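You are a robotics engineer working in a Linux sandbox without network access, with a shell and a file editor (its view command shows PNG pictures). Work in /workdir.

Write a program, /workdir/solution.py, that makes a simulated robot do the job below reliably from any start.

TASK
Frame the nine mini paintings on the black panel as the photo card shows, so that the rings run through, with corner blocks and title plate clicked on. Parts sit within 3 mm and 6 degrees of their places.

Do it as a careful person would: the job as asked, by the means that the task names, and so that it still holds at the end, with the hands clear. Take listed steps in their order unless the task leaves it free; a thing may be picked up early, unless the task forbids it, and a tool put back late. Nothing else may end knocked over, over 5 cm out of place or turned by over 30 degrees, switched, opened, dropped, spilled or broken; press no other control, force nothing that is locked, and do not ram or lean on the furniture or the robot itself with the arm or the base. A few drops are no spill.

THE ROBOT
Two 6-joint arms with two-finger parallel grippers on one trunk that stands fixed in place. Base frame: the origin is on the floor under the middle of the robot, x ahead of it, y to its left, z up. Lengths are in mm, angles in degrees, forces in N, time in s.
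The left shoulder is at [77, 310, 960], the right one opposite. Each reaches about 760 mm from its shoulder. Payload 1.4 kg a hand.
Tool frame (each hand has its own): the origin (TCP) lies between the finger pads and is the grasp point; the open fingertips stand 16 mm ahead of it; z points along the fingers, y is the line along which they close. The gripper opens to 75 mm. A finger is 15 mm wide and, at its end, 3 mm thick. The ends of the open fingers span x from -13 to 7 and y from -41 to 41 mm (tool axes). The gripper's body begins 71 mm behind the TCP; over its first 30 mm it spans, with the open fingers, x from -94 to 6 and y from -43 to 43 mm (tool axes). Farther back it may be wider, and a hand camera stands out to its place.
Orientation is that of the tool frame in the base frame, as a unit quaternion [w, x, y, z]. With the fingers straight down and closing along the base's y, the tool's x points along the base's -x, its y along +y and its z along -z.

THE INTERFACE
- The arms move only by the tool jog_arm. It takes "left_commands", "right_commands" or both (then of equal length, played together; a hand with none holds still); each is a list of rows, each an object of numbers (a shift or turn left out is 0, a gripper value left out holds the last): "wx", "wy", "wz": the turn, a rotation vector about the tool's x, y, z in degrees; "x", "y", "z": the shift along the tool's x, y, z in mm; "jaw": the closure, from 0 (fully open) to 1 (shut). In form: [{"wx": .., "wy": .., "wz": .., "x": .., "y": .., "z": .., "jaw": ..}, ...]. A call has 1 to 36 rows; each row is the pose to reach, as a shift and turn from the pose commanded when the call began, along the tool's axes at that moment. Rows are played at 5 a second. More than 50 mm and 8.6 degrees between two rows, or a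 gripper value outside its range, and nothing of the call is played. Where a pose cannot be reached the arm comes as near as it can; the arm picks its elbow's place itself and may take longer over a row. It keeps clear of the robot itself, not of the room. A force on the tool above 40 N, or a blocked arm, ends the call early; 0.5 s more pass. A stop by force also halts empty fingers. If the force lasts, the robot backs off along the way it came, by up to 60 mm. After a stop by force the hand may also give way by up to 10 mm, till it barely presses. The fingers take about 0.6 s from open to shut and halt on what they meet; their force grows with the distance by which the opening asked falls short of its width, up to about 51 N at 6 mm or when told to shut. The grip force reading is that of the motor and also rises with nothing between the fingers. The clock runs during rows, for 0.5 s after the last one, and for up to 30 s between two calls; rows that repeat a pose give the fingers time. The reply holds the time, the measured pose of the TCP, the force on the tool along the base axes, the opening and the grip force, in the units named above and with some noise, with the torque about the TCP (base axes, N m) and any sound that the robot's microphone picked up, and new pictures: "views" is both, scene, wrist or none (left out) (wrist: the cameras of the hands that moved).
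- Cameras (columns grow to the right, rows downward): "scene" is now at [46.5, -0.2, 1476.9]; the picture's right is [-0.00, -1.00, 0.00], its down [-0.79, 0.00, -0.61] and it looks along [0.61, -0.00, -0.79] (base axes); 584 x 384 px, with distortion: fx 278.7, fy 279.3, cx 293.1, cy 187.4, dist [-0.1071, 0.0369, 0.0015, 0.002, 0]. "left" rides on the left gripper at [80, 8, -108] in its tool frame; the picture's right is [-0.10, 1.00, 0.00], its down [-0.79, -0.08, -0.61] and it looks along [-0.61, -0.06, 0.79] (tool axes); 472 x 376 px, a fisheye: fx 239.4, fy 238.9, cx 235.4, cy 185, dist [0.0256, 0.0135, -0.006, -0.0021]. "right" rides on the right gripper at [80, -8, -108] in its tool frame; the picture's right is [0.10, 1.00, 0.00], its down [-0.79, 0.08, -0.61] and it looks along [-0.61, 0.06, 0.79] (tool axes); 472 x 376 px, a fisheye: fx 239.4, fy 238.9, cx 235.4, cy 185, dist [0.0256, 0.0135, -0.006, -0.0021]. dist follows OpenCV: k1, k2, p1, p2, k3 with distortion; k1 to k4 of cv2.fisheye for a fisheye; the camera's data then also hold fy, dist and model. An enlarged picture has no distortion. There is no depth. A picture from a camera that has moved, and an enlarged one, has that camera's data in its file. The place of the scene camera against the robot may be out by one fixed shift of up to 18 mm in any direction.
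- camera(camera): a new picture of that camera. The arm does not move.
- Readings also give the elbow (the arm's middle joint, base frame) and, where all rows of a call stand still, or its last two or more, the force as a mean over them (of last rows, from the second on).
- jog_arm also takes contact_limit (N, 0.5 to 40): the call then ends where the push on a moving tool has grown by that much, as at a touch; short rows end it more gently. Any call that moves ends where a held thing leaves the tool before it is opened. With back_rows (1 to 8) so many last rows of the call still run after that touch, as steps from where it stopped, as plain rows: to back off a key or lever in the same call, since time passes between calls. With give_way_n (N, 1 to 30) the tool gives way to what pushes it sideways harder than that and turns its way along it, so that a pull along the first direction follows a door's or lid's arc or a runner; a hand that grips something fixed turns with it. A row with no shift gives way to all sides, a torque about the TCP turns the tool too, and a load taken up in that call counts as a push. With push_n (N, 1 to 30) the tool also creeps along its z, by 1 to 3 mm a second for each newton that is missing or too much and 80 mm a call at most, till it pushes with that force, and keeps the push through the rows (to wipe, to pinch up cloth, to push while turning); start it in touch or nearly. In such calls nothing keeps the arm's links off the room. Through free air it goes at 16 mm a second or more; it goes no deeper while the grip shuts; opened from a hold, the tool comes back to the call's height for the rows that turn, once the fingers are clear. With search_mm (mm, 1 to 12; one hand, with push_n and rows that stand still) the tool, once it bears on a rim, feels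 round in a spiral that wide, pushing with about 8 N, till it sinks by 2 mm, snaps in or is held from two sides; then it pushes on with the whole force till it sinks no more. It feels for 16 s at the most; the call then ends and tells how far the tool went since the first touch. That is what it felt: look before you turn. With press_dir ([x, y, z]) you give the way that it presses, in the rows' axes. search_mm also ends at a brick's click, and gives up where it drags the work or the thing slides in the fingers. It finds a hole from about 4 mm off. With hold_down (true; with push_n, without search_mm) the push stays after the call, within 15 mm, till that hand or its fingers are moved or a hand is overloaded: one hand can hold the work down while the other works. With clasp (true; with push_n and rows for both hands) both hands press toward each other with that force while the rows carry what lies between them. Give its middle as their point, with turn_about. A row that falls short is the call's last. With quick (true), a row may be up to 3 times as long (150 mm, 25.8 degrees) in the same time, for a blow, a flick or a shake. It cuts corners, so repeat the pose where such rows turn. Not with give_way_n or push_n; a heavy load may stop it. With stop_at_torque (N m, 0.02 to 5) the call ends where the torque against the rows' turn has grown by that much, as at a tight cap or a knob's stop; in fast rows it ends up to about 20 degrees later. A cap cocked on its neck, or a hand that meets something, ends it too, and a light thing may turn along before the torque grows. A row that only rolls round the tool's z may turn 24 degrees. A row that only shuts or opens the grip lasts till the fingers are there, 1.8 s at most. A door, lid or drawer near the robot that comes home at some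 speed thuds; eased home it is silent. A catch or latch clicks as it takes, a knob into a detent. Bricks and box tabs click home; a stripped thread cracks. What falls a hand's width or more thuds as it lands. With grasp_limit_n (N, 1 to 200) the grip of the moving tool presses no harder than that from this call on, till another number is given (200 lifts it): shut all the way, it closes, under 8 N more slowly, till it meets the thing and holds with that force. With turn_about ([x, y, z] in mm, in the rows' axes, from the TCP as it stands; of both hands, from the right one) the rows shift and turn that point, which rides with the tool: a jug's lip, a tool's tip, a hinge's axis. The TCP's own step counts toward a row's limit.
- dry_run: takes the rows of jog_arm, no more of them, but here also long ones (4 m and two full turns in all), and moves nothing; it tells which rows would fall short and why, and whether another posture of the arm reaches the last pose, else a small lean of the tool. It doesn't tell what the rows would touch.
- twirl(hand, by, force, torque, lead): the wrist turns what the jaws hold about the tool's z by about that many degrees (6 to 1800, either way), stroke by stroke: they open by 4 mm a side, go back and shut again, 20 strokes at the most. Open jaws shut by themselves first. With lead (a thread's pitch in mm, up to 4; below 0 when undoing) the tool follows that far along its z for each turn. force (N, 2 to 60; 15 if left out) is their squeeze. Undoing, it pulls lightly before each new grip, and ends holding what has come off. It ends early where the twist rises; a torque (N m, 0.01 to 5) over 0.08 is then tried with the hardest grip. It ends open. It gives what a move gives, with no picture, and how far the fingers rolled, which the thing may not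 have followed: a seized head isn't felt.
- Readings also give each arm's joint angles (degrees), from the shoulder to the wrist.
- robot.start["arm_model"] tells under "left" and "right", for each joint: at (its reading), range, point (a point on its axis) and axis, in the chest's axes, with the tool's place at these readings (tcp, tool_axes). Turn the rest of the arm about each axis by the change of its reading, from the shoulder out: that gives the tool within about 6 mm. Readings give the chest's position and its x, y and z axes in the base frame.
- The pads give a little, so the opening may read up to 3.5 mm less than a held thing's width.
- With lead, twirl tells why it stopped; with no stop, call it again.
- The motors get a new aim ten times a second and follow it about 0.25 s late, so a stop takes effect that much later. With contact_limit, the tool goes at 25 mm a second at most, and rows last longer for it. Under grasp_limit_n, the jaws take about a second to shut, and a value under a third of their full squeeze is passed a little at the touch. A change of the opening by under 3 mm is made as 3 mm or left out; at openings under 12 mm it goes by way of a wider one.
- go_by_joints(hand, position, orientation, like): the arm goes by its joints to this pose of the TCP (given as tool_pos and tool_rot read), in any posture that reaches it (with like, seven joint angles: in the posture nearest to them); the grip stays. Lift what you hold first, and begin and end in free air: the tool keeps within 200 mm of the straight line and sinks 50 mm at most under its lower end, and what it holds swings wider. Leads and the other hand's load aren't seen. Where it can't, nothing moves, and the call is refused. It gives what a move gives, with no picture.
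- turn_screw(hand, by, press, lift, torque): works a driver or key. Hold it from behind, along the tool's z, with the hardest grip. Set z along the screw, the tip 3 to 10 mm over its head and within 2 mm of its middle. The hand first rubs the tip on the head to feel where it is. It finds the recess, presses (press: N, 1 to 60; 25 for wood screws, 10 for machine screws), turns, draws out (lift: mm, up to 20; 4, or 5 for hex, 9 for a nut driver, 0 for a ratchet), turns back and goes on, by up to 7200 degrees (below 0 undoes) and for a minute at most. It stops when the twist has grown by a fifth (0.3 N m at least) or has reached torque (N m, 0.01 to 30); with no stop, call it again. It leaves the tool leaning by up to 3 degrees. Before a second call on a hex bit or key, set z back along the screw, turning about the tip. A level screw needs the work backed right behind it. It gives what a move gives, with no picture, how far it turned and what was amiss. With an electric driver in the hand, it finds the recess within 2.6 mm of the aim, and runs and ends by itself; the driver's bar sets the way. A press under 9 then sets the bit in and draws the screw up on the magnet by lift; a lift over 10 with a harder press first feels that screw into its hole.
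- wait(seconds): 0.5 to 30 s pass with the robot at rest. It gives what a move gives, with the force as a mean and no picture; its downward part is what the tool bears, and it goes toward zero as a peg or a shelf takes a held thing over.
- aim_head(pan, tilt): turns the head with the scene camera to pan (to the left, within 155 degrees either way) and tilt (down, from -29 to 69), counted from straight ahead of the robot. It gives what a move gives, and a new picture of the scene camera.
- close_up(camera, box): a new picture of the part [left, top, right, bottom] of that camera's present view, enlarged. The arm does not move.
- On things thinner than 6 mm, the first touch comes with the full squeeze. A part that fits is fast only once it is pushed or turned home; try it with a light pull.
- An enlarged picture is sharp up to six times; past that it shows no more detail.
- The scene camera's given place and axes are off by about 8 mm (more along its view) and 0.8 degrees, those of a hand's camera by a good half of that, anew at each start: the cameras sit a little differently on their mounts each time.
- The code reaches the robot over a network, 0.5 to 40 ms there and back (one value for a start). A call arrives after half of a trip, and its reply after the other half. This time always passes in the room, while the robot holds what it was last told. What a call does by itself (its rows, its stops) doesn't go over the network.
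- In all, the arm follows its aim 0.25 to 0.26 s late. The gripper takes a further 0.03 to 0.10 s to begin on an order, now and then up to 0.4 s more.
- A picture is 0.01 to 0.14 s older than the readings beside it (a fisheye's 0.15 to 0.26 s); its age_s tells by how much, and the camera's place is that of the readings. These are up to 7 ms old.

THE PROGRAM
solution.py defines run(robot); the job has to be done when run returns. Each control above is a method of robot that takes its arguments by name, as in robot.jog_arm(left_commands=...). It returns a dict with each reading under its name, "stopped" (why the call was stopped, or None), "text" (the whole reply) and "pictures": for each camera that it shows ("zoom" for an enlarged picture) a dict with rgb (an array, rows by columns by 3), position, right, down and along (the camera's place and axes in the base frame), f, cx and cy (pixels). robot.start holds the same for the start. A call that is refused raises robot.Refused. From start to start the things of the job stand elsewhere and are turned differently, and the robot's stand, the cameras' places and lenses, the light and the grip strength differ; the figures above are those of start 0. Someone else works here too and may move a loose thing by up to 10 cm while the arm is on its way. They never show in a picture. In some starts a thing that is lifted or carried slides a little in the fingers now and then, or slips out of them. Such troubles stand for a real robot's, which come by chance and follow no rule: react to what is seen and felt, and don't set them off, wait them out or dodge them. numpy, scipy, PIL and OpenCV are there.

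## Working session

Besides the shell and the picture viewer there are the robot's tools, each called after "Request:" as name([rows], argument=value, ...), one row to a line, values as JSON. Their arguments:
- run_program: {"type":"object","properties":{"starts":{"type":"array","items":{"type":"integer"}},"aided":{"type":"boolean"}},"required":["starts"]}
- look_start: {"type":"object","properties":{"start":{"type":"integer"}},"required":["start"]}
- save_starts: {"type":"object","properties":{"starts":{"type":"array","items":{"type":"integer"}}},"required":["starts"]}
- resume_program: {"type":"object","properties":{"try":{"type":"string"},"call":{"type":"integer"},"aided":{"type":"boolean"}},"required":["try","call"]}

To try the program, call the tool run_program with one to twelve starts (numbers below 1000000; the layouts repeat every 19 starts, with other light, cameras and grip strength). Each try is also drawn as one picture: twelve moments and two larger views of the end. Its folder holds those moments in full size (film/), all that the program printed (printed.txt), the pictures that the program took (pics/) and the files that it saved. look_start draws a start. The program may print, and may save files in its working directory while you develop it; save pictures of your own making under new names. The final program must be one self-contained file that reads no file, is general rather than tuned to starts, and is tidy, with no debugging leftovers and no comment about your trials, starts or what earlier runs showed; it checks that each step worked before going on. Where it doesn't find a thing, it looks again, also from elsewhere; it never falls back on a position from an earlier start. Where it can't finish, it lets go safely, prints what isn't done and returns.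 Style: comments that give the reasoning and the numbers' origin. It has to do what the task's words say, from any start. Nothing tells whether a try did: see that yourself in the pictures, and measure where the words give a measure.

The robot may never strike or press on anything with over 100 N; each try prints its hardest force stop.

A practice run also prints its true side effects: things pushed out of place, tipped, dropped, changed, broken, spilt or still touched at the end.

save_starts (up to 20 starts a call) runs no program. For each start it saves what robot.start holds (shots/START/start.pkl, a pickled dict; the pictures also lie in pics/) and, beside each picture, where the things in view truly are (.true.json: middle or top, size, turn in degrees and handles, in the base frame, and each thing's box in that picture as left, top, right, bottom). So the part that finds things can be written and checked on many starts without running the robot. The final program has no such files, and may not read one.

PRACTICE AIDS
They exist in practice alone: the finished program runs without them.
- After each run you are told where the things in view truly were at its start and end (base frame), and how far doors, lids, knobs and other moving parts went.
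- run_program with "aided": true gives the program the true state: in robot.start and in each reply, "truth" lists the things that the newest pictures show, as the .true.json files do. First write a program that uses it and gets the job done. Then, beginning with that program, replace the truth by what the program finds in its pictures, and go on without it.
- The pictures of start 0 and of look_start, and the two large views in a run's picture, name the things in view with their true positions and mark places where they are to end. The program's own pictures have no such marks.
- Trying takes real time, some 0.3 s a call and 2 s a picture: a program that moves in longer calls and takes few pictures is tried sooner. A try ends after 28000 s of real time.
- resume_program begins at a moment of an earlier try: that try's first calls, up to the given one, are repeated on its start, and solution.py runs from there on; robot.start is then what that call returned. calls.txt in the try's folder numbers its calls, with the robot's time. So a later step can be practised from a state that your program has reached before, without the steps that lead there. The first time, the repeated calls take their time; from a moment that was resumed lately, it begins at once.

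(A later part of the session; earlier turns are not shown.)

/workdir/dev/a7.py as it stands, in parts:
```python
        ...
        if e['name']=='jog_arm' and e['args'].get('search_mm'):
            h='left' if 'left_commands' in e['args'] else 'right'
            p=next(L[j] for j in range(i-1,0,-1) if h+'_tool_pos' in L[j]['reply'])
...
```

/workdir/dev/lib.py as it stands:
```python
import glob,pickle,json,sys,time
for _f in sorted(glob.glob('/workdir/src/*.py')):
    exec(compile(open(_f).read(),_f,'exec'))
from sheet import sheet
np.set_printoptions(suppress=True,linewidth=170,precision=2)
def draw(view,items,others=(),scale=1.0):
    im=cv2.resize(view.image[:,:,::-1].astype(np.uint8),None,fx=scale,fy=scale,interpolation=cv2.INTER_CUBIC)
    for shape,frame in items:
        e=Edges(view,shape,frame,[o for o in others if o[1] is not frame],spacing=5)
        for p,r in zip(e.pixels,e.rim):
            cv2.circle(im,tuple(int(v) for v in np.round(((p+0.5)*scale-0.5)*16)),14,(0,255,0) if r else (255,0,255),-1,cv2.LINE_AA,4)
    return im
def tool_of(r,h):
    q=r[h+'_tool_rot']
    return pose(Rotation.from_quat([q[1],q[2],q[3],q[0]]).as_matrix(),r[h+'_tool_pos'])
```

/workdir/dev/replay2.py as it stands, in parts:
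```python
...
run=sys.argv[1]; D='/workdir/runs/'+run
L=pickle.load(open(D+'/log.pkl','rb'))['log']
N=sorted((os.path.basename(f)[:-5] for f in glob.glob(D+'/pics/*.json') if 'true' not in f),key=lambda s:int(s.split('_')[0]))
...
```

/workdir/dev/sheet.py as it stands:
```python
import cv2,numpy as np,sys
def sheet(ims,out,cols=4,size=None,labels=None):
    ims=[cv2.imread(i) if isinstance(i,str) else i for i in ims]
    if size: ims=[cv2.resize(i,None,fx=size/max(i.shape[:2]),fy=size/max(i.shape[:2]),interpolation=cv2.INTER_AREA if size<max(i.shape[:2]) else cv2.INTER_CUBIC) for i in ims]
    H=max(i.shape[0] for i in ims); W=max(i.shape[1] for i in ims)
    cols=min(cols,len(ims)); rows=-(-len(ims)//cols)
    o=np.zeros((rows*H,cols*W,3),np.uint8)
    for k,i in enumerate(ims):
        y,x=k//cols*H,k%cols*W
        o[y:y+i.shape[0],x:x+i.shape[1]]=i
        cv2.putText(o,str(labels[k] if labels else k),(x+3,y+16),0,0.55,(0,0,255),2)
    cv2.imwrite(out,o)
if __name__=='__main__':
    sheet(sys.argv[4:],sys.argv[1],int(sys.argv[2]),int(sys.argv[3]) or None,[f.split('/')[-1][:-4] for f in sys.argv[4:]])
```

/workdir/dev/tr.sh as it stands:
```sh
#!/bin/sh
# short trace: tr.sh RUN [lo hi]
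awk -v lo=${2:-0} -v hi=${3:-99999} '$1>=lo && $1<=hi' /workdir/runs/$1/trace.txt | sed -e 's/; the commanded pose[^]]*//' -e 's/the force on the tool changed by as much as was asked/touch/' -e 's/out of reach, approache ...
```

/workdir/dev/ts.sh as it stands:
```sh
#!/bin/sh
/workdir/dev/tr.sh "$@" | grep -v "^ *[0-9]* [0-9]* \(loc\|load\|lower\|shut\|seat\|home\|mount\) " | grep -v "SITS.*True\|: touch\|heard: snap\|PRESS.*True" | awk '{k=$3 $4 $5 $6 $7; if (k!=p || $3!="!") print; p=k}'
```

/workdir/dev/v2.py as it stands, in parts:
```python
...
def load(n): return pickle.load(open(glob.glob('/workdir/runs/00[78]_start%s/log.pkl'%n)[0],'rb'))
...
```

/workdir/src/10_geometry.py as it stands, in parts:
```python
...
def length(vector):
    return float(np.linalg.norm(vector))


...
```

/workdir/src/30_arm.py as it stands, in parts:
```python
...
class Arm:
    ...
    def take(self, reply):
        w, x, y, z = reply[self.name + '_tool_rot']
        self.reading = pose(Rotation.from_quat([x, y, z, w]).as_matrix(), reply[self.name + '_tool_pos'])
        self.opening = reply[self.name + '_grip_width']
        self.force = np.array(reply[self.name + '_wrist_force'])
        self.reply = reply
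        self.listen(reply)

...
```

Request:
run_program(starts=[42,51,54,55])

```text
start 42: the program ran to its end; ended at 1058 s after 845 calls; force stops 0; side effects: none; picture: runs/027_start42/film.png
truly, at the start (base frame, mm): backing panel middle [568.0, -60.0, 754.0], turned -90.0 degrees; mini painting middle [370.0, -18.0, 748.0], turned -153.0 degrees; mini painting middle [521.0, 111.0, 755.0], turned 12.0 degrees; mini painting middle [416.0, 229.0, 757.0], turned -163.0 degrees; mini painting middle [620.0, 396.0, 754.0], turned 12.0 degrees; mini painting middle [576.0, 241.0, 757.0], turned 107.0 degrees; mini painting middle [391.0, 407.0, 753.0], turned 31.0 degrees; mini painting middle [500.0, 474.0, 748.0], turned 32.0 degrees; mini painting middle [355.0, 116.0, 755.0], turned 141.0 degrees; mini painting middle [503.0, 217.0, 757.0], turned -95.0 degrees; frame rail middle [428.0, -207.0, 750.0], turned -180.0 degrees; frame rail middle [603.0, -304.0, 762.0], turned -175.0 degrees; frame rail middle [520.0, -353.0, 762.0], turned 1.0 degrees; frame rail middle [521.0, -403.0, 762.0], turned 1.0 degrees; corner block middle [494.0, -599.0, 757.0], turned -38.0 degrees; corner block middle [390.0, -281.0, 766.0], turned -28.0 degrees
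truly, at the end (base frame, mm): backing panel middle [424.0, -60.0, 754.0], turned -91.0 degrees; mini painting middle [506.0, 2.0, 768.0], turned -91.0 degrees; mini painting middle [505.0, -61.0, 768.0], turned -91.0 degrees; mini painting middle [504.0, -126.0, 768.0], turned -91.0 degrees; mini painting middle [441.0, 3.0, 768.0], turned -91.0 degrees; mini painting middle [441.0, -61.0, 768.0], turned -91.0 degrees; mini painting middle [439.0, -125.0, 768.0], turned -91.0 degrees; mini painting middle [378.0, 5.0, 768.0], turned -91.0 degrees; mini painting middle [376.0, -60.0, 768.0], turned -91.0 degrees; mini painting middle [375.0, -124.0, 768.0], turned -91.0 degrees; frame rail middle [551.0, -63.0, 765.0], turned -91.0 degrees; frame rail middle [442.0, 50.0, 765.0], turned 179.0 degrees; frame rail middle [329.0, -59.0, 765.0], turned 89.0 degrees; frame rail middle [438.0, -172.0, 765.0], turned -1.0 degrees; corner block middle [550.0, -173.0, 770.0], turned 89.0 degrees; corner block middle [331.0, 52.0, 770.0], turned -91.0 degrees
Looking again: the title plate is not where it was
Looking again: the fingers did not close on the part
Done: all parts are in place.

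start 51: the program ran to its end; ended at 933 s after 778 calls; force stops 0; side effects: none; picture: runs/027_start51/film.png
truly, at the start (base frame, mm): backing panel middle [568.0, -10.0, 754.0], turned -90.0 degrees; mini painting middle [326.0, 259.0, 754.0], turned 94.0 degrees; mini painting middle [626.0, 277.0, 757.0], turned -52.0 degrees; mini painting middle [599.0, 173.0, 757.0], turned 141.0 degrees; mini painting middle [357.0, 354.0, 757.0], turned -69.0 degrees; mini painting middle [467.0, 177.0, 757.0], turned 32.0 degrees; mini painting middle [437.0, 510.0, 748.0], turned -43.0 degrees; mini painting middle [536.0, 503.0, 748.0], turned -116.0 degrees; mini painting middle [364.0, 143.0, 756.0], turned -53.0 degrees; mini painting middle [492.0, 276.0, 757.0], turned 92.0 degrees; frame rail middle [533.0, -210.0, 762.0], turned 0.0 degrees; frame rail middle [533.0, -260.0, 762.0], turned 0.0 degrees; frame rail middle [533.0, -310.0, 762.0], turned 0.0 degrees; frame rail middle [533.0, -360.0, 762.0], turned 0.0 degrees; corner block middle [420.0, -493.0, 755.0], turned 83.0 degrees; corner block middle [727.0, -444.0, 757.0], turned 174.0 degrees
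truly, at the end (base frame, mm): backing panel middle [424.0, -14.0, 754.0], turned -90.0 degrees; mini painting middle [505.0, 49.0, 768.0], turned -91.0 degrees; mini painting middle [503.0, -15.0, 768.0], turned -90.0 degrees; mini painting middle [503.0, -78.0, 768.0], turned -90.0 degrees; mini painting middle [441.0, 51.0, 768.0], turned -90.0 degrees; mini painting middle [439.0, -14.0, 768.0], turned -91.0 degrees; mini painting middle [439.0, -78.0, 768.0], turned -90.0 degrees; mini painting middle [376.0, 50.0, 768.0], turned -90.0 degrees; mini painting middle [376.0, -13.0, 768.0], turned -91.0 degrees; mini painting middle [375.0, -78.0, 768.0], turned -91.0 degrees; frame rail middle [550.0, -15.0, 765.0], turned 90.0 degrees; frame rail middle [329.0, -13.0, 765.0], turned 89.0 degrees; frame rail middle [439.0, -125.0, 765.0], turned 0.0 degrees; frame rail middle [440.0, 97.0, 765.0], turned 0.0 degrees; corner block middle [329.0, 98.0, 770.0], turned 180.0 degrees; corner block middle [551.0, 96.0, 770.0], turned 0.0 degrees
Not done: no click heard from a title plate

start 54: the program ran to its end; ended at 966 s after 756 calls; force stops 0; side effects: none; picture: runs/027_start54/film.png
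truly, at the start (base frame, mm): backing panel middle [534.0, 17.0, 754.0], turned -91.0 degrees; mini painting middle [525.0, 539.0, 748.0], turned 84.0 degrees; mini painting middle [415.0, 525.0, 748.0], turned -24.0 degrees; mini painting middle [450.0, 212.0, 755.0], turned 90.0 degrees; mini painting middle [534.0, 259.0, 757.0], turned 16.0 degrees; mini painting middle [366.0, 251.0, 757.0], turned -80.0 degrees; mini painting middle [631.0, 490.0, 755.0], turned -145.0 degrees; mini painting middle [689.0, 194.0, 748.0], turned 6.0 degrees; mini painting middle [363.0, 418.0, 757.0], turned -32.0 degrees; mini painting middle [493.0, 350.0, 757.0], turned 92.0 degrees; frame rail middle [516.0, -181.0, 762.0], turned -13.0 degrees; frame rail middle [568.0, -468.0, 758.0], turned 79.0 degrees; frame rail middle [536.0, -260.0, 762.0], turned 0.0 degrees; frame rail middle [536.0, -310.0, 762.0], turned 0.0 degrees; corner block middle [338.0, -84.0, 757.0], turned 10.0 degrees; corner block middle [320.0, -356.0, 757.0], turned -87.0 degrees
truly, at the end (base frame, mm): backing panel middle [427.0, 19.0, 754.0], turned -91.0 degrees; mini painting middle [508.0, 82.0, 768.0], turned -91.0 degrees; mini painting middle [507.0, 18.0, 768.0], turned -91.0 degrees; mini painting middle [506.0, -46.0, 768.0], turned -91.0 degrees; mini painting middle [444.0, 82.0, 768.0], turned -91.0 degrees; mini painting middle [443.0, 18.0, 768.0], turned -91.0 degrees; mini painting middle [442.0, -45.0, 768.0], turned -91.0 degrees; mini painting middle [379.0, 84.0, 768.0], turned -91.0 degrees; mini painting middle [379.0, 19.0, 768.0], turned -91.0 degrees; mini painting middle [378.0, -44.0, 768.0], turned -91.0 degrees; frame rail middle [441.0, -92.0, 765.0],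 turned -1.0 degrees; frame rail middle [554.0, 17.0, 765.0], turned -91.0 degrees; frame rail middle [445.0, 130.0, 765.0], turned -1.0 degrees; frame rail middle [332.0, 20.0, 765.0], turned 89.0 degrees; corner block middle [333.0, 131.0, 770.0], turned 90.0 degrees; corner block middle [330.0, -91.0, 770.0], turned 89.0 degrees
Looking again: stopped in row 10 (right hand): the held thing left the tool; the commanded pose is now the measured one
Looking again: stopped in row 5 (right hand): the held thing left the tool; the commanded pose is now the measured one
Done: all parts are in place.

start 55: the program ran to its end; ended at 1040 s after 842 calls; force stops 0; side effects: none; picture: runs/027_start55/film.png
truly, at the start (base frame, mm): backing panel middle [568.0, 140.0, 754.0], turned -90.0 degrees; mini painting middle [331.0, 439.0, 755.0], turned 147.0 degrees; mini painting middle [689.0, 546.0, 748.0], turned -5.0 degrees; mini painting middle [345.0, 592.0, 754.0], turned 84.0 degrees; mini painting middle [446.0, 618.0, 748.0], turned -20.0 degrees; mini painting middle [599.0, 322.0, 757.0], turned -110.0 degrees; mini painting middle [585.0, 625.0, 748.0], turned -9.0 degrees; mini painting middle [449.0, 335.0, 757.0], turned 47.0 degrees; mini painting middle [752.0, 339.0, 748.0], turned -38.0 degrees; mini painting middle [512.0, 447.0, 757.0], turned 93.0 degrees; frame rail middle [419.0, -27.0, 762.0], turned 171.0 degrees; frame rail middle [522.0, -88.0, 762.0], turned -3.0 degrees; frame rail middle [520.0, -138.0, 762.0], turned -3.0 degrees; frame rail middle [518.0, -187.0, 762.0], turned -3.0 degrees; corner block middle [396.0, -346.0, 757.0], turned 73.0 degrees; corner block middle [679.0, -32.0, 755.0], turned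 174.0 degrees
truly, at the end (base frame, mm): backing panel middle [421.0, 141.0, 754.0], turned -90.0 degrees; mini painting middle [501.0, 205.0, 768.0], turned -90.0 degrees; mini painting middle [501.0, 141.0, 768.0], turned -90.0 degrees; mini painting middle [501.0, 77.0, 768.0], turned -90.0 degrees; mini painting middle [437.0, 205.0, 768.0], turned -90.0 degrees; mini painting middle [437.0, 141.0, 768.0], turned -90.0 degrees; mini painting middle [437.0, 77.0, 768.0], turned -90.0 degrees; mini painting middle [373.0, 204.0, 768.0], turned -90.0 degrees; mini painting middle [374.0, 141.0, 768.0], turned -90.0 degrees; mini painting middle [373.0, 77.0, 768.0], turned -89.0 degrees; frame rail middle [326.0, 140.0, 765.0], turned 90.0 degrees; frame rail middle [437.0, 252.0, 765.0], turned 0.0 degrees; frame rail middle [548.0, 141.0, 765.0], turned -90.0 degrees; frame rail middle [437.0, 30.0, 765.0], turned 0.0 degrees; corner block middle [326.0, 30.0, 770.0], turned 90.0 degrees; corner block middle [548.0, 30.0, 770.0], turned 0.0 degrees
Looking again: the hand does not get to its place
Done: all parts are in place.
```

```bash
cd /workdir; dev/ts.sh 027_start51; dev/tr.sh 027_start51 | grep -n "titl" | head -40; cd dev && python3 fin.py 027
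```

```text
 11 6 identify changed title plate
 11 6 survey 18 new 18 panel [576.6 -15.3 776.9] -90.2 edge [292.6 -15.3 765.3]
 30 44 STEP title plate [ 371.4 -188.4 773.1] right cost 1.4 lean 0 seat 0 [ 0. -145. 0.]
 71 84 PRESS title plate False
 71 84 REVISIT title plate 0
 80 94 PRESS title plate False
 80 94 REVISIT title plate 0
 89 105 PRESS title plate False
 89 105 STEP rail [ 524.2 -265.3 774.3] right cost 1.5 lean 5 seat 2 [ -0. -111. 0.]
 119 136 STEP rail [ 524.2 -315.3 774.3] right cost 2.7 lean 15 seat 3 [111. -0. 0.]
 157 172 STEP corner block [358.7 -51.3 765.2] right cost 0.1 lean 0 seat 3 [ 111. -111. 0.]
 203 219 STEP painting 8 [357.2 140.5 771.9] left cost 4.1 lean -5 seat None [435. 365. 774.3]
 222 253 SLIDE right [577.2 -14.3 776.9] to [428.9 -14.3 776.9]
 251 285 survey 18 new [] panel [431.9 -18.5 776.9] -90.6 edge [292.6 -15.3 765.3]
 251 285 STEP painting 8 [432. 365.1 774.2] left cost 1.2 lean 0 seat 7 [ 0. -64. 7.5]
 275 314 STEP painting 4 [350.1 348.7 774.3] left cost 1.2 lean 0 seat 3 [-64. 0. 7.5]
 299 340 STEP painting 5 [459.5 172. 774.3] left cost 1.4 lean 5 seat 4 [0. 0. 7.5]
 327 372 STEP painting 9 [484.7 271.1 774.3] left cost 1.7 lean 10 seat 8 [ 64. -64. 7.5]
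 355 407 STEP painting 7 [529.2 497.1 765.3] left cost 1.7 lean 10 seat 6 [-64. -64. 7.5]
 379 437 STEP painting 6 [429.7 505.5 765.2] left cost 3.1 lean 20 seat 5 [64. 0. 7.5]
 403 466 STEP rail [ 524.1 -365.2 774.3] right cost 3.3 lean 20 seat 1 [-111. 0. 0.]
 434 504 STEP painting 2 [618.7 271.7 774.3] left cost 4.3 lean 25 seat 1 [ 0. 64. 7.5]
 471 543 STEP painting 1 [322.3 254.4 771.9] left cost 4.3 lean 10 seat 0 [-64. 64. 7.5]
 495 574 STEP rail [ 524.6 -215.3 774.3] right cost 6.4 lean 25 seat 0 [ 0. 111. 0.]
 529 613 STEP painting 3 [591.6 167.7 774.3] left cost 10.3 lean 40 seat None [ 400. -230. 774.3]
 548 646 STEP painting 3 [ 400. -230. 774.3] right cost 1.4 lean 5 seat 2 [64. 64. 7.5]
 576 683 STEP corner block [ 413. -481. 778.4] right cost 8.3 lean 55 seat None [470. 225. 774.3]
 593 713 STEP corner block [470. 225. 774.3] left cost 0.1 lean 0 seat 2 [-111. -111. 0.]
 627 755 STEP corner block [ 691.5 -203.2 765.2] right cost 10.8 lean 50 seat None [ 435. -405. 774.3]
 645 785 STEP corner block [ 435. -405. 774.3] right cost 0.2 lean -5 seat 0 [111. 111. 0.]
 681 825 STEP corner block [ 718.9 -450.1 765.3] right cost 11.7 lean 50 seat None [435. 225. 774.3]
 698 850 STEP corner block [435. 225. 774.3] left cost 0.4 lean -5 seat 1 [-111. 111. 0.]
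 752 911 survey 18 new [] panel [432. -18.7 776.9] -90.6 edge [292.6 -15.3 765.3]
 752 911 REVISIT rail 1
 762 921 survey 18 new [] panel [432. -18.7 776.9] -90.6 edge [292.6 -15.3 765.3]
 762 921 REVISIT rail 1
 772 932 survey 18 new [] panel [431.9 -18.7 776.9] -90.6 edge [292.6 -15.3 765.3]
 778 932 survey 18 new [] panel [432. -18.7 776.9] -90.6 edge [292.6 -15.3 765.3]
 778 932 END
1: 11 6 identify changed title plate
9: 30 44 STEP title plate [ 371.4 -188.4 773.1] right cost 1.4 lean 0 seat 0 [ 0. -145. 0.]
10: 33 47 loc titl s0.86 n75/4 arm [-2.4 0.5 3.5 -0. 0.2 -0.1] thing [ 0.5 -0.3 -2.3 10.4 11.4 2.3]
11: 36 50 loc titl s0.92 n112/4 arm [-0.6 -0.8 1.2 -0.1 0. 0. ] thing [ 0.5 1.3 -0.8 -0.8 -0.1 -0.9]
12: 39 52 loc titl s0.91 n113/4 arm [-0.5 0.2 1.2 -0. 0.1 -0. ] thing [ 0.3 -0.3 -2.8 4.5 4.5 0.4]
13: 42 53 loc titl s0.92 n113/4 arm [ 0.1 -0. 0.2 -0. -0. 0. ] thing [-0.7 0.1 -2.4 1.9 4.6 -0.6]
14: 45 55 loc titl s0.93 n114/4 arm [ 0.2 0. 0.2 -0. -0. -0. ] thing [-1. 0.2 1. 2.1 4.4 0.2]
31: 65 76 SITS title plate True s0.83 n81/3 0.83[ 0.5 -0.7 2.9 -1.1 -0.3 0.3] 0.83[ 0.5 -0.8 2.9 -1.1 -0.2 0.3] 0.78[ 0.5 -0.4 4.7 1.5 0.3 0.2]
33: 71 84 PRESS title plate False
34: 71 84 REVISIT title plate 0
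36: 74 87 SITS title plate True s0.86 n80/3 0.86[ 0.5 -0.7 2.4 -0.9 -0.3 0.3] 0.86[ 0.6 -0.7 2.3 -0.9 -0.3 0.1] 0.79[ 0.5 -0.4 4.2 1.6 0.3 0.2]
38: 80 94 PRESS title plate False
39: 80 94 REVISIT title plate 0
41: 83 97 SITS title plate True s0.86 n81/3 0.86[ 0.3 -0.8 2.4 -1. 0.4 0.4] 0.86[ 0.3 -0.8 2.4 -1. 0.4 0.4] 0.77[ 0.5 -0.5 4.2 1.5 0.2 0.3]
43: 89 105 PRESS title plate False
```

View /workdir/view/fin.jpg

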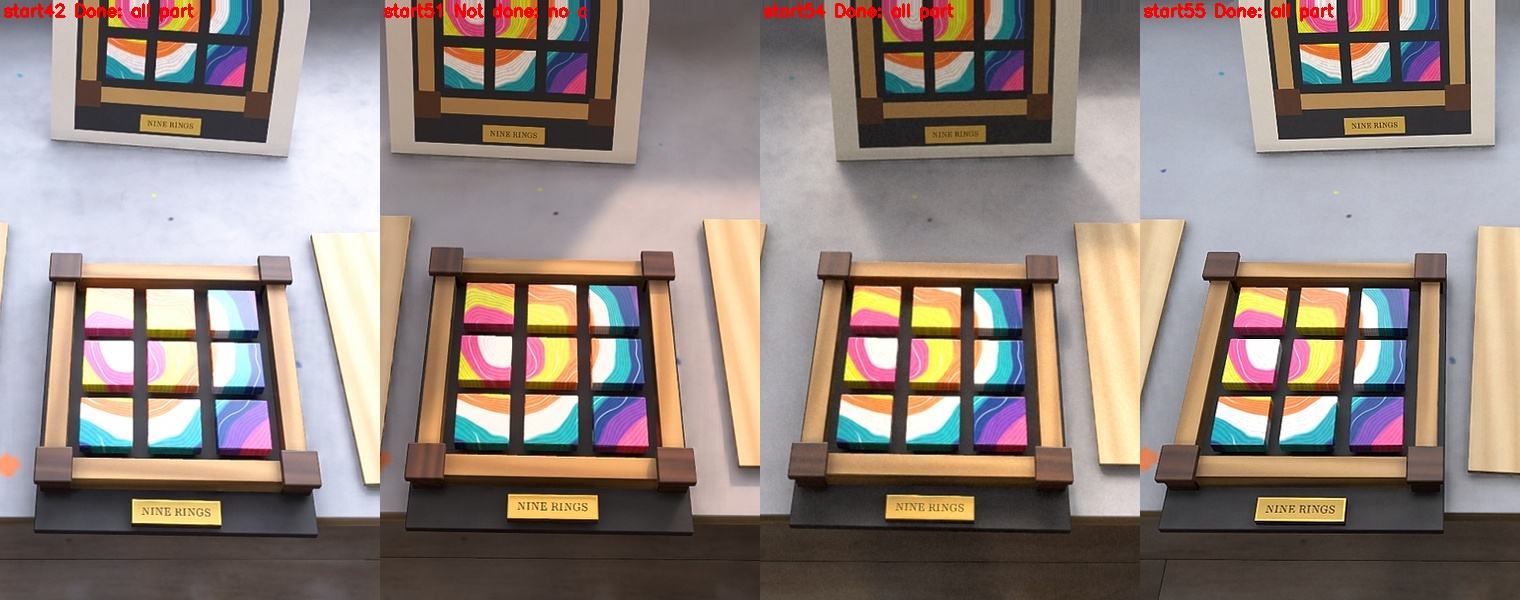

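```bash
cd /workdir/dev && cat > k1.py <<'E'
from lib import *
import os
for d in sorted(glob.glob('../runs/0[12]*')):
    if not os.path.exists(d+'/log.pkl'): continue
    L=pickle.load(open(d+'/log.pkl','rb'))['log']; out=[]
    for i,e in enumerate(L):
        if 'push_n' in e['args']:
            h='left' if 'left_commands' in e['args'] else 'right'; r=e['reply']; p=[x for x in L[:i] if h+'_tool_pos' in x['reply']][-1]['reply']
            out.append('%d:%s%d F%.0f dz%.1f dxy%.1f%s'%(i+1,h[0],e['args']['push_n'],r[h+'_wrist_force'][2],r[h+'_tool_pos'][2]-p[h+'_tool_pos'][2],length(np.subtract(r[h+'_tool_pos'],p[h+'_tool_pos'])[:2]),'' if r.get('heard') else ' NO'))
    if out: print(d[8:],'; '.join(out))
E
python3 k1.py; python3 - <<'E'
import pickle
L=pickle.load(open('/workdir/runs/027_start51/log.pkl','rb'))['log']
for i in (68,69,70,78,87): print(i+1,L[i]['args'].keys(),'\n'.join(l for l in L[i]['reply']['text'].split('\n') if not l.startswith(('left','chest','head'))))
E
./tr.sh 027_start51 45 90
```

```text
010_start41 276:r26 F25 dz-8.1 dxy2.9; 358:r26 F24 dz-10.9 dxy2.3
013_start38 239:r6 F8 dz0.7 dxy1.6 NO; 259:r6 F7 dz-0.4 dxy1.5 NO; 273:r6 F9 dz0.2 dxy1.6 NO; 304:r6 F7 dz-1.9 dxy1.5 NO; 321:r6 F8 dz-0.9 dxy1.1 NO; 344:r6 F6 dz-0.8 dxy0.6 NO; 379:r26 F26 dz-6.7 dxy1.9; 528:l6 F8 dz-2.1 dxy6.0 NO; 618:r6 F4 dz-4.1 dxy5.1 NO; 640:r6 F9 dz-4.7 dxy6.0 NO; 662:r6 F7 dz-4.3 dxy3.9 NO; 690:r6 F9 dz-1.9 dxy10.3 NO; 713:r6 F6 dz-2.3 dxy7.3 NO; 735:r6 F5 dz-2.2 dxy1.2 NO; 908:r26 F25 dz-7.7 dxy1.9; 964:l26 F24 dz-9.1 dxy1.4; 1088:r6 F8 dz-3.7 dxy6.5 NO; 1099:r26 F25 dz-7.6 dxy1.2
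013_start40 94:l26 F26 dz-9.7 dxy0.9; 328:r6 F7 dz-1.8 dxy0.3 NO; 350:r6 F5 dz-0.7 dxy1.3 NO; 372:r6 F-0 dz0.0 dxy0.0 NO; 407:r6 F1 dz0.0 dxy0.0 NO; 429:r6 F-0 dz-0.1 dxy0.1 NO; 451:r6 F-0 dz0.2 dxy0.1 NO; 525:r26 F26 dz-6.5 dxy1.2; 579:r6 F6 dz-3.4 dxy2.4 NO; 590:r26 F26 dz-13.1 dxy1.5; 672:r6 F2 dz-4.5 dxy0.9 NO; 683:r26 F25 dz-12.6 dxy1.7; 870:l6 F7 dz-3.6 dxy1.3 NO; 881:l26 F25 dz-8.0 dxy0.9
016_start39 81:r26 F24 dz-10.7 dxy1.6; 168:r26 F25 dz-10.8 dxy1.2; 277:l26 F25 dz-8.7 dxy1.4; 689:r26 F24 dz-7.7 dxy0.8; 750:l26 F25 dz-10.7 dxy2.2
016_start47 58:r6 F6 dz-1.0 dxy2.5 NO; 133:r26 F27 dz-8.3 dxy1.2; 170:r26 F26 dz-18.8 dxy13.4 NO; 173:r30 F21 dz-31.6 dxy19.1 NO; 683:r26 F23 dz-9.4 dxy1.0; 755:r6 F6 dz-1.8 dxy1.5 NO; 769:r6 F-0 dz-12.1 dxy1.8 NO; 810:r26 F26 dz-9.3 dxy1.3; 929:r6 F7 dz-1.1 dxy0.7 NO; 942:r6 F8 dz-2.3 dxy1.2 NO; 965:r6 F8 dz-1.7 dxy2.6 NO; 1021:r26 F25 dz-8.0 dxy0.2
016_start50 89:r26 F27 dz-11.6 dxy1.0; 146:r26 F26 dz-7.9 dxy0.6; 205:r6 F6 dz-0.6 dxy2.4 NO; 216:r6 F8 dz-1.5 dxy1.1 NO; 227:r6 F6 dz-1.2 dxy2.5 NO; 277:r26 F25 dz-9.1 dxy1.8; 656:r6 F7 dz-6.1 dxy1.8 NO; 667:r26 F25 dz-12.0 dxy1.0; 805:l26 F24 dz-10.2 dxy0.8
016_start52 114:r26 F25 dz-8.3 dxy1.3; 177:r26 F24 dz-9.7 dxy1.2; 227:r26 F26 dz-11.4 dxy1.4; 601:r26 F26 dz-8.8 dxy1.9; 652:l26 F25 dz-10.6 dxy2.7; 720:l6 F9 dz-8.0 dxy2.1 NO
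017_start42 77:r26 F26 dz-10.3 dxy1.8; 165:r26 F26 dz-9.5 dxy1.0; 246:r26 F26 dz-9.1 dxy1.9
017_start44 119:r26 F25 dz-8.5 dxy1.1; 149:r26 F27 dz-8.3 dxy0.9; 226:r26 F25 dz-9.7 dxy1.8; 820:r26 F26 dz-9.7 dxy0.9; 877:r26 F25 dz-8.6 dxy1.4
017_start46 61:l26 F25 dz-10.6 dxy1.4; 164:r26 F26 dz-11.2 dxy1.8; 277:l26 F26 dz-8.3 dxy1.2; 603:r26 F24 dz-7.5 dxy0.6; 898:l26 F25 dz-9.1 dxy1.8
017_start48 60:r26 F25 dz-9.2 dxy1.2; 144:r26 F25 dz-7.4 dxy0.8; 202:r26 F26 dz-10.9 dxy1.7; 639:r26 F26 dz-12.3 dxy2.9; 673:r26 F25 dz-7.6 dxy1.0
017_start49 113:r26 F26 dz-9.9 dxy1.6; 394:r26 F25 dz-10.6 dxy0.9; 471:r26 F24 dz-10.8 dxy1.3; 667:l26 F25 dz-10.7 dxy0.9; 823:r26 F27 dz-8.0 dxy1.1
025_start42 110:r26 F25 dz-8.6 dxy2.1; 206:r26 F27 dz-10.9 dxy1.2; 277:r26 F25 dz-7.8 dxy1.6
025_start51 126:r26 F26 dz-11.2 dxy1.2
025_start54 118:r26 F26 dz-10.2 dxy1.9; 174:r26 F26 dz-4.2 dxy1.5 NO; 212:l26 F25 dz-11.5 dxy5.4
025_start55 88:l26 F25 dz-9.0 dxy1.8; 150:r26 F25 dz-9.9 dxy1.8; 246:l26 F26 dz-7.6 dxy1.7
027_start42 99:r26 F26 dz-10.2 dxy1.4; 183:r26 F26 dz-9.2 dxy1.6; 250:r26 F25 dz-9.9 dxy1.2; 785:r26 F23 dz-11.5 dxy1.1; 837:l26 F25 dz-10.5 dxy1.7
027_start51 70:r26 F27 dz-5.0 dxy1.6 NO; 79:r30 F29 dz-6.2 dxy3.0 NO; 88:r30 F29 dz-6.2 dxy2.8 NO; 202:r26 F26 dz-8.3 dxy2.2; 626:l26 F26 dz-8.3 dxy2.0; 680:r26 F24 dz-9.4 dxy1.2; 744:l26 F25 dz-12.7 dxy0.4
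027_start54 122:r26 F24 dz-10.8 dxy1.6; 201:r26 F26 dz-11.6 dxy2.0; 491:l26 F26 dz-6.7 dxy1.6; 562:r26 F23 dz-11.1 dxy2.1; 748:l26 F23 dz-11.5 dxy0.9
027_start55 101:l26 F25 dz-8.5 dxy1.3; 162:r26 F25 dz-13.2 dxy0.4; 249:l26 F26 dz-7.9 dxy0.9; 630:l26 F25 dz-10.5 dxy1.7; 755:l26 F26 dz-10.6 dxy1.1
69 dict_keys(['right_commands']) clock: 80.0
right_tool_pos: [435.7, -15.4, 786.9]
right_tool_rot: [0.06, -0.671, 0.735, 0.074]
right_wrist_force: [1.5, 1.1, 2.8]
right_moment: [0.01, 0.02, 0.01]
right_grip_width: 0.0
right_gripper_force: 46.3
right_joint angles: [37.8, 54.8, 0.0, 67.4, 51.5, 81.1, -46.4]
right_elbow: [246.0, -154.9, 1112.1]
right joints allow a turn about the tool's z of: [170.0, -70.0]
70 dict_keys(['right_commands', 'push_n', 'press_dir']) clock: 82.2
right_tool_pos: [434.6, -16.5, 781.9]
right_tool_rot: [0.057, -0.67, 0.737, 0.073]
right_wrist_force: [-1.8, -0.2, 26.9]
right_mean force: [-1.54, -0.18, 20.55]
right_moment: [-0.07, 0.01, 0.01]
right_grip_width: 0.0
right_gripper_force: 46.6
right_joint angles: [37.8, 55.2, 0.0, 67.9, 51.0, 81.2, -46.3]
right_elbow: [247.1, -154.9, 1111.0]
right joints allow a turn about the tool's z of: [170.0, -70.0]
71 dict_keys(['right_commands']) clock: 83.9
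right_tool_pos: [437.0, -16.8, 792.3]
right_tool_rot: [0.06, -0.67, 0.736, 0.073]
right_wrist_force: [0.0, -0.2, -0.1]
right_moment: [-0.01, -0.06, 0.03]
right_grip_width: 0.0
right_gripper_force: 45.9
right_joint angles: [37.6, 54.5, 0.0, 66.8, 52.6, 81.1, -46.5]
right_elbow: [245.9, -157.1, 1112.9]
right joints allow a turn about the tool's z of: [170.0, -70.0]
79 dict_keys(['right_commands', 'push_n', 'press_dir']) clock: 92.8
right_tool_pos: [433.1, -17.4, 780.4]
right_tool_rot: [0.053, -0.67, 0.737, 0.071]
right_wrist_force: [-1.8, -0.2, 29.1]
right_mean force: [-2.46, -0.26, 22.84]
right_moment: [-0.14, 0.0, 0.02]
right_grip_width: 0.0
right_gripper_force: 0.1
right_joint angles: [38.0, 55.3, 0.0, 68.1, 51.0, 81.5, -46.1]
right_elbow: [247.0, -153.9, 1109.9]
right joints allow a turn about the tool's z of: [170.0, -70.0]
88 dict_keys(['right_commands', 'push_n', 'press_dir']) clock: 103.5
right_tool_pos: [434.1, -18.0, 780.3]
right_tool_rot: [0.051, -0.67, 0.737, 0.073]
right_wrist_force: [-2.3, -0.5, 29.4]
right_mean force: [-2.37, -0.61, 22.89]
right_moment: [-0.1, 0.0, 0.04]
right_grip_width: 0.2
right_gripper_force: 0.0
right_joint angles: [37.8, 55.8, 0.0, 67.3, 51.8, 81.2, -46.4]
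right_elbow: [248.0, -153.8, 1108.9]
right joints allow a turn about the tool's z of: [170.0, -70.0]
 45 55 loc titl s0.93 n114/4 arm [ 0.2 0. 0.2 -0. -0. -0. ] thing [-1. 0.2 1. 2.1 4.4 0.2]
 46 57 lower short 1.8 F [ 0.2 -0.9 0.7]
 47 58 lower short 0.2 F [-1.6 -0.2 1. ]
 48 60 shut 22 21.5
 51 62 load s0.93 n78/9 [-0.9 0.2 0.6 0.1 0.1 0.1] w 21.5
 54 67 load s0.83 n52/9 [-1. -0.2 1.2 -0. 1.3 -0.1] w 21.5
 54 67 loc panel s0.74 n290/1 arm [ 0.8 -1.5 -1.2 -0.6 0.2 -0.2] thing [-0.1 0.2 0. 0. -0. -0. ]
 54 67 seat [ 0.9 -1.3 24. -0.3 -1.9 -0. ] zmax 24.8
 57 69 load s0.85 n50/2 [-0. -0. 0. 0. 0. -0.] w 21.5
 57 69 loc panel s0.75 n213/1 arm [-0.6 0.2 -1.2 0.3 0. 0.3] thing [ 0.2 -0.1 0. -0. 0. -0.1]
 57 69 seat [ 0.9 0.2 8. -0.2 0.1 0.4] zmax 8.1
 58 70 ! ["stopped in row 3 (right hand): touch]
 59 71 lower short 3.6 F [2.5 1.9 6.5]
 61 72 load s0.80 n47/9 [ 0.3 0.1 -0.5 -0. 1.2 -0.1] w 21.5
 61 72 loc panel s0.76 n219/1 arm [ 0.6 -0.7 0.6 0.2 -0. -0.1] thing [-0.2 0.3 -0. -0. -0. 0. ]
 61 72 seat [ 0.7 0.4 3.3 0. -1.2 0.2] zmax 3.8
 65 76 loc panel s0.79 n270/1 arm [ 0. 0. -1.8 -0.1 0.1 0. ] thing [-0. -0. 0. 0. 0. -0.]
 65 76 SITS title plate True s0.83 n81/3 0.83[ 0.5 -0.7 2.9 -1.1 -0.3 0.3] 0.83[ 0.5 -0.8 2.9 -1.1 -0.2 0.3] 0.78[ 0.5 -0.4 4.7 1.5 0.3 0.2]
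 68 78 loc panel s0.68 n382/4 arm [-0.7 0. 0.7 0.1 -0.3 0.2] thing [ 0.2 -0. -0. -0. 0. -0.1]
 71 84 PRESS title plate False
 71 84 REVISIT title plate 0
 74 87 loc panel s0.82 n295/1 arm [ 1.3 -0.6 -1.2 -0.1 0.1 -0.2] thing [-0.3 0.1 0. 0. 0. 0. ]
 74 87 SITS title plate True s0.86 n80/3 0.86[ 0.5 -0.7 2.4 -0.9 -0.3 0.3] 0.86[ 0.6 -0.7 2.3 -0.9 -0.3 0.1] 0.79[ 0.5 -0.4 4.2 1.6 0.3 0.2]
 77 90 loc panel s0.69 n371/1 arm [-1. 0.2 0.2 -0. -0.2 0.2] thing [ 0.3 -0.1 -0. 0. 0. -0. ]
 80 94 PRESS title plate False
 80 94 REVISIT title plate 0
 83 97 loc panel s0.80 n299/1 arm [ 1.1 -0.4 -1. 0. 0.2 -0.2] thing [-0.2 0.1 0. -0. -0. 0. ]
 83 97 SITS title plate True s0.86 n81/3 0.86[ 0.3 -0.8 2.4 -1. 0.4 0.4] 0.86[ 0.3 -0.8 2.4 -1. 0.4 0.4] 0.77[ 0.5 -0.5 4.2 1.5 0.2 0.3]
 86 100 loc panel s0.69 n352/4 arm [-1.2 0.2 -0.3 -0.1 -0.3 0.2] thing [ 0.3 -0.1 0. 0. 0. -0.1]
 89 105 PRESS title plate False
 89 105 STEP rail [ 524.2 -265.3 774.3] right cost 1.5 lean 5 seat 2 [ -0. -111. 0.]
```

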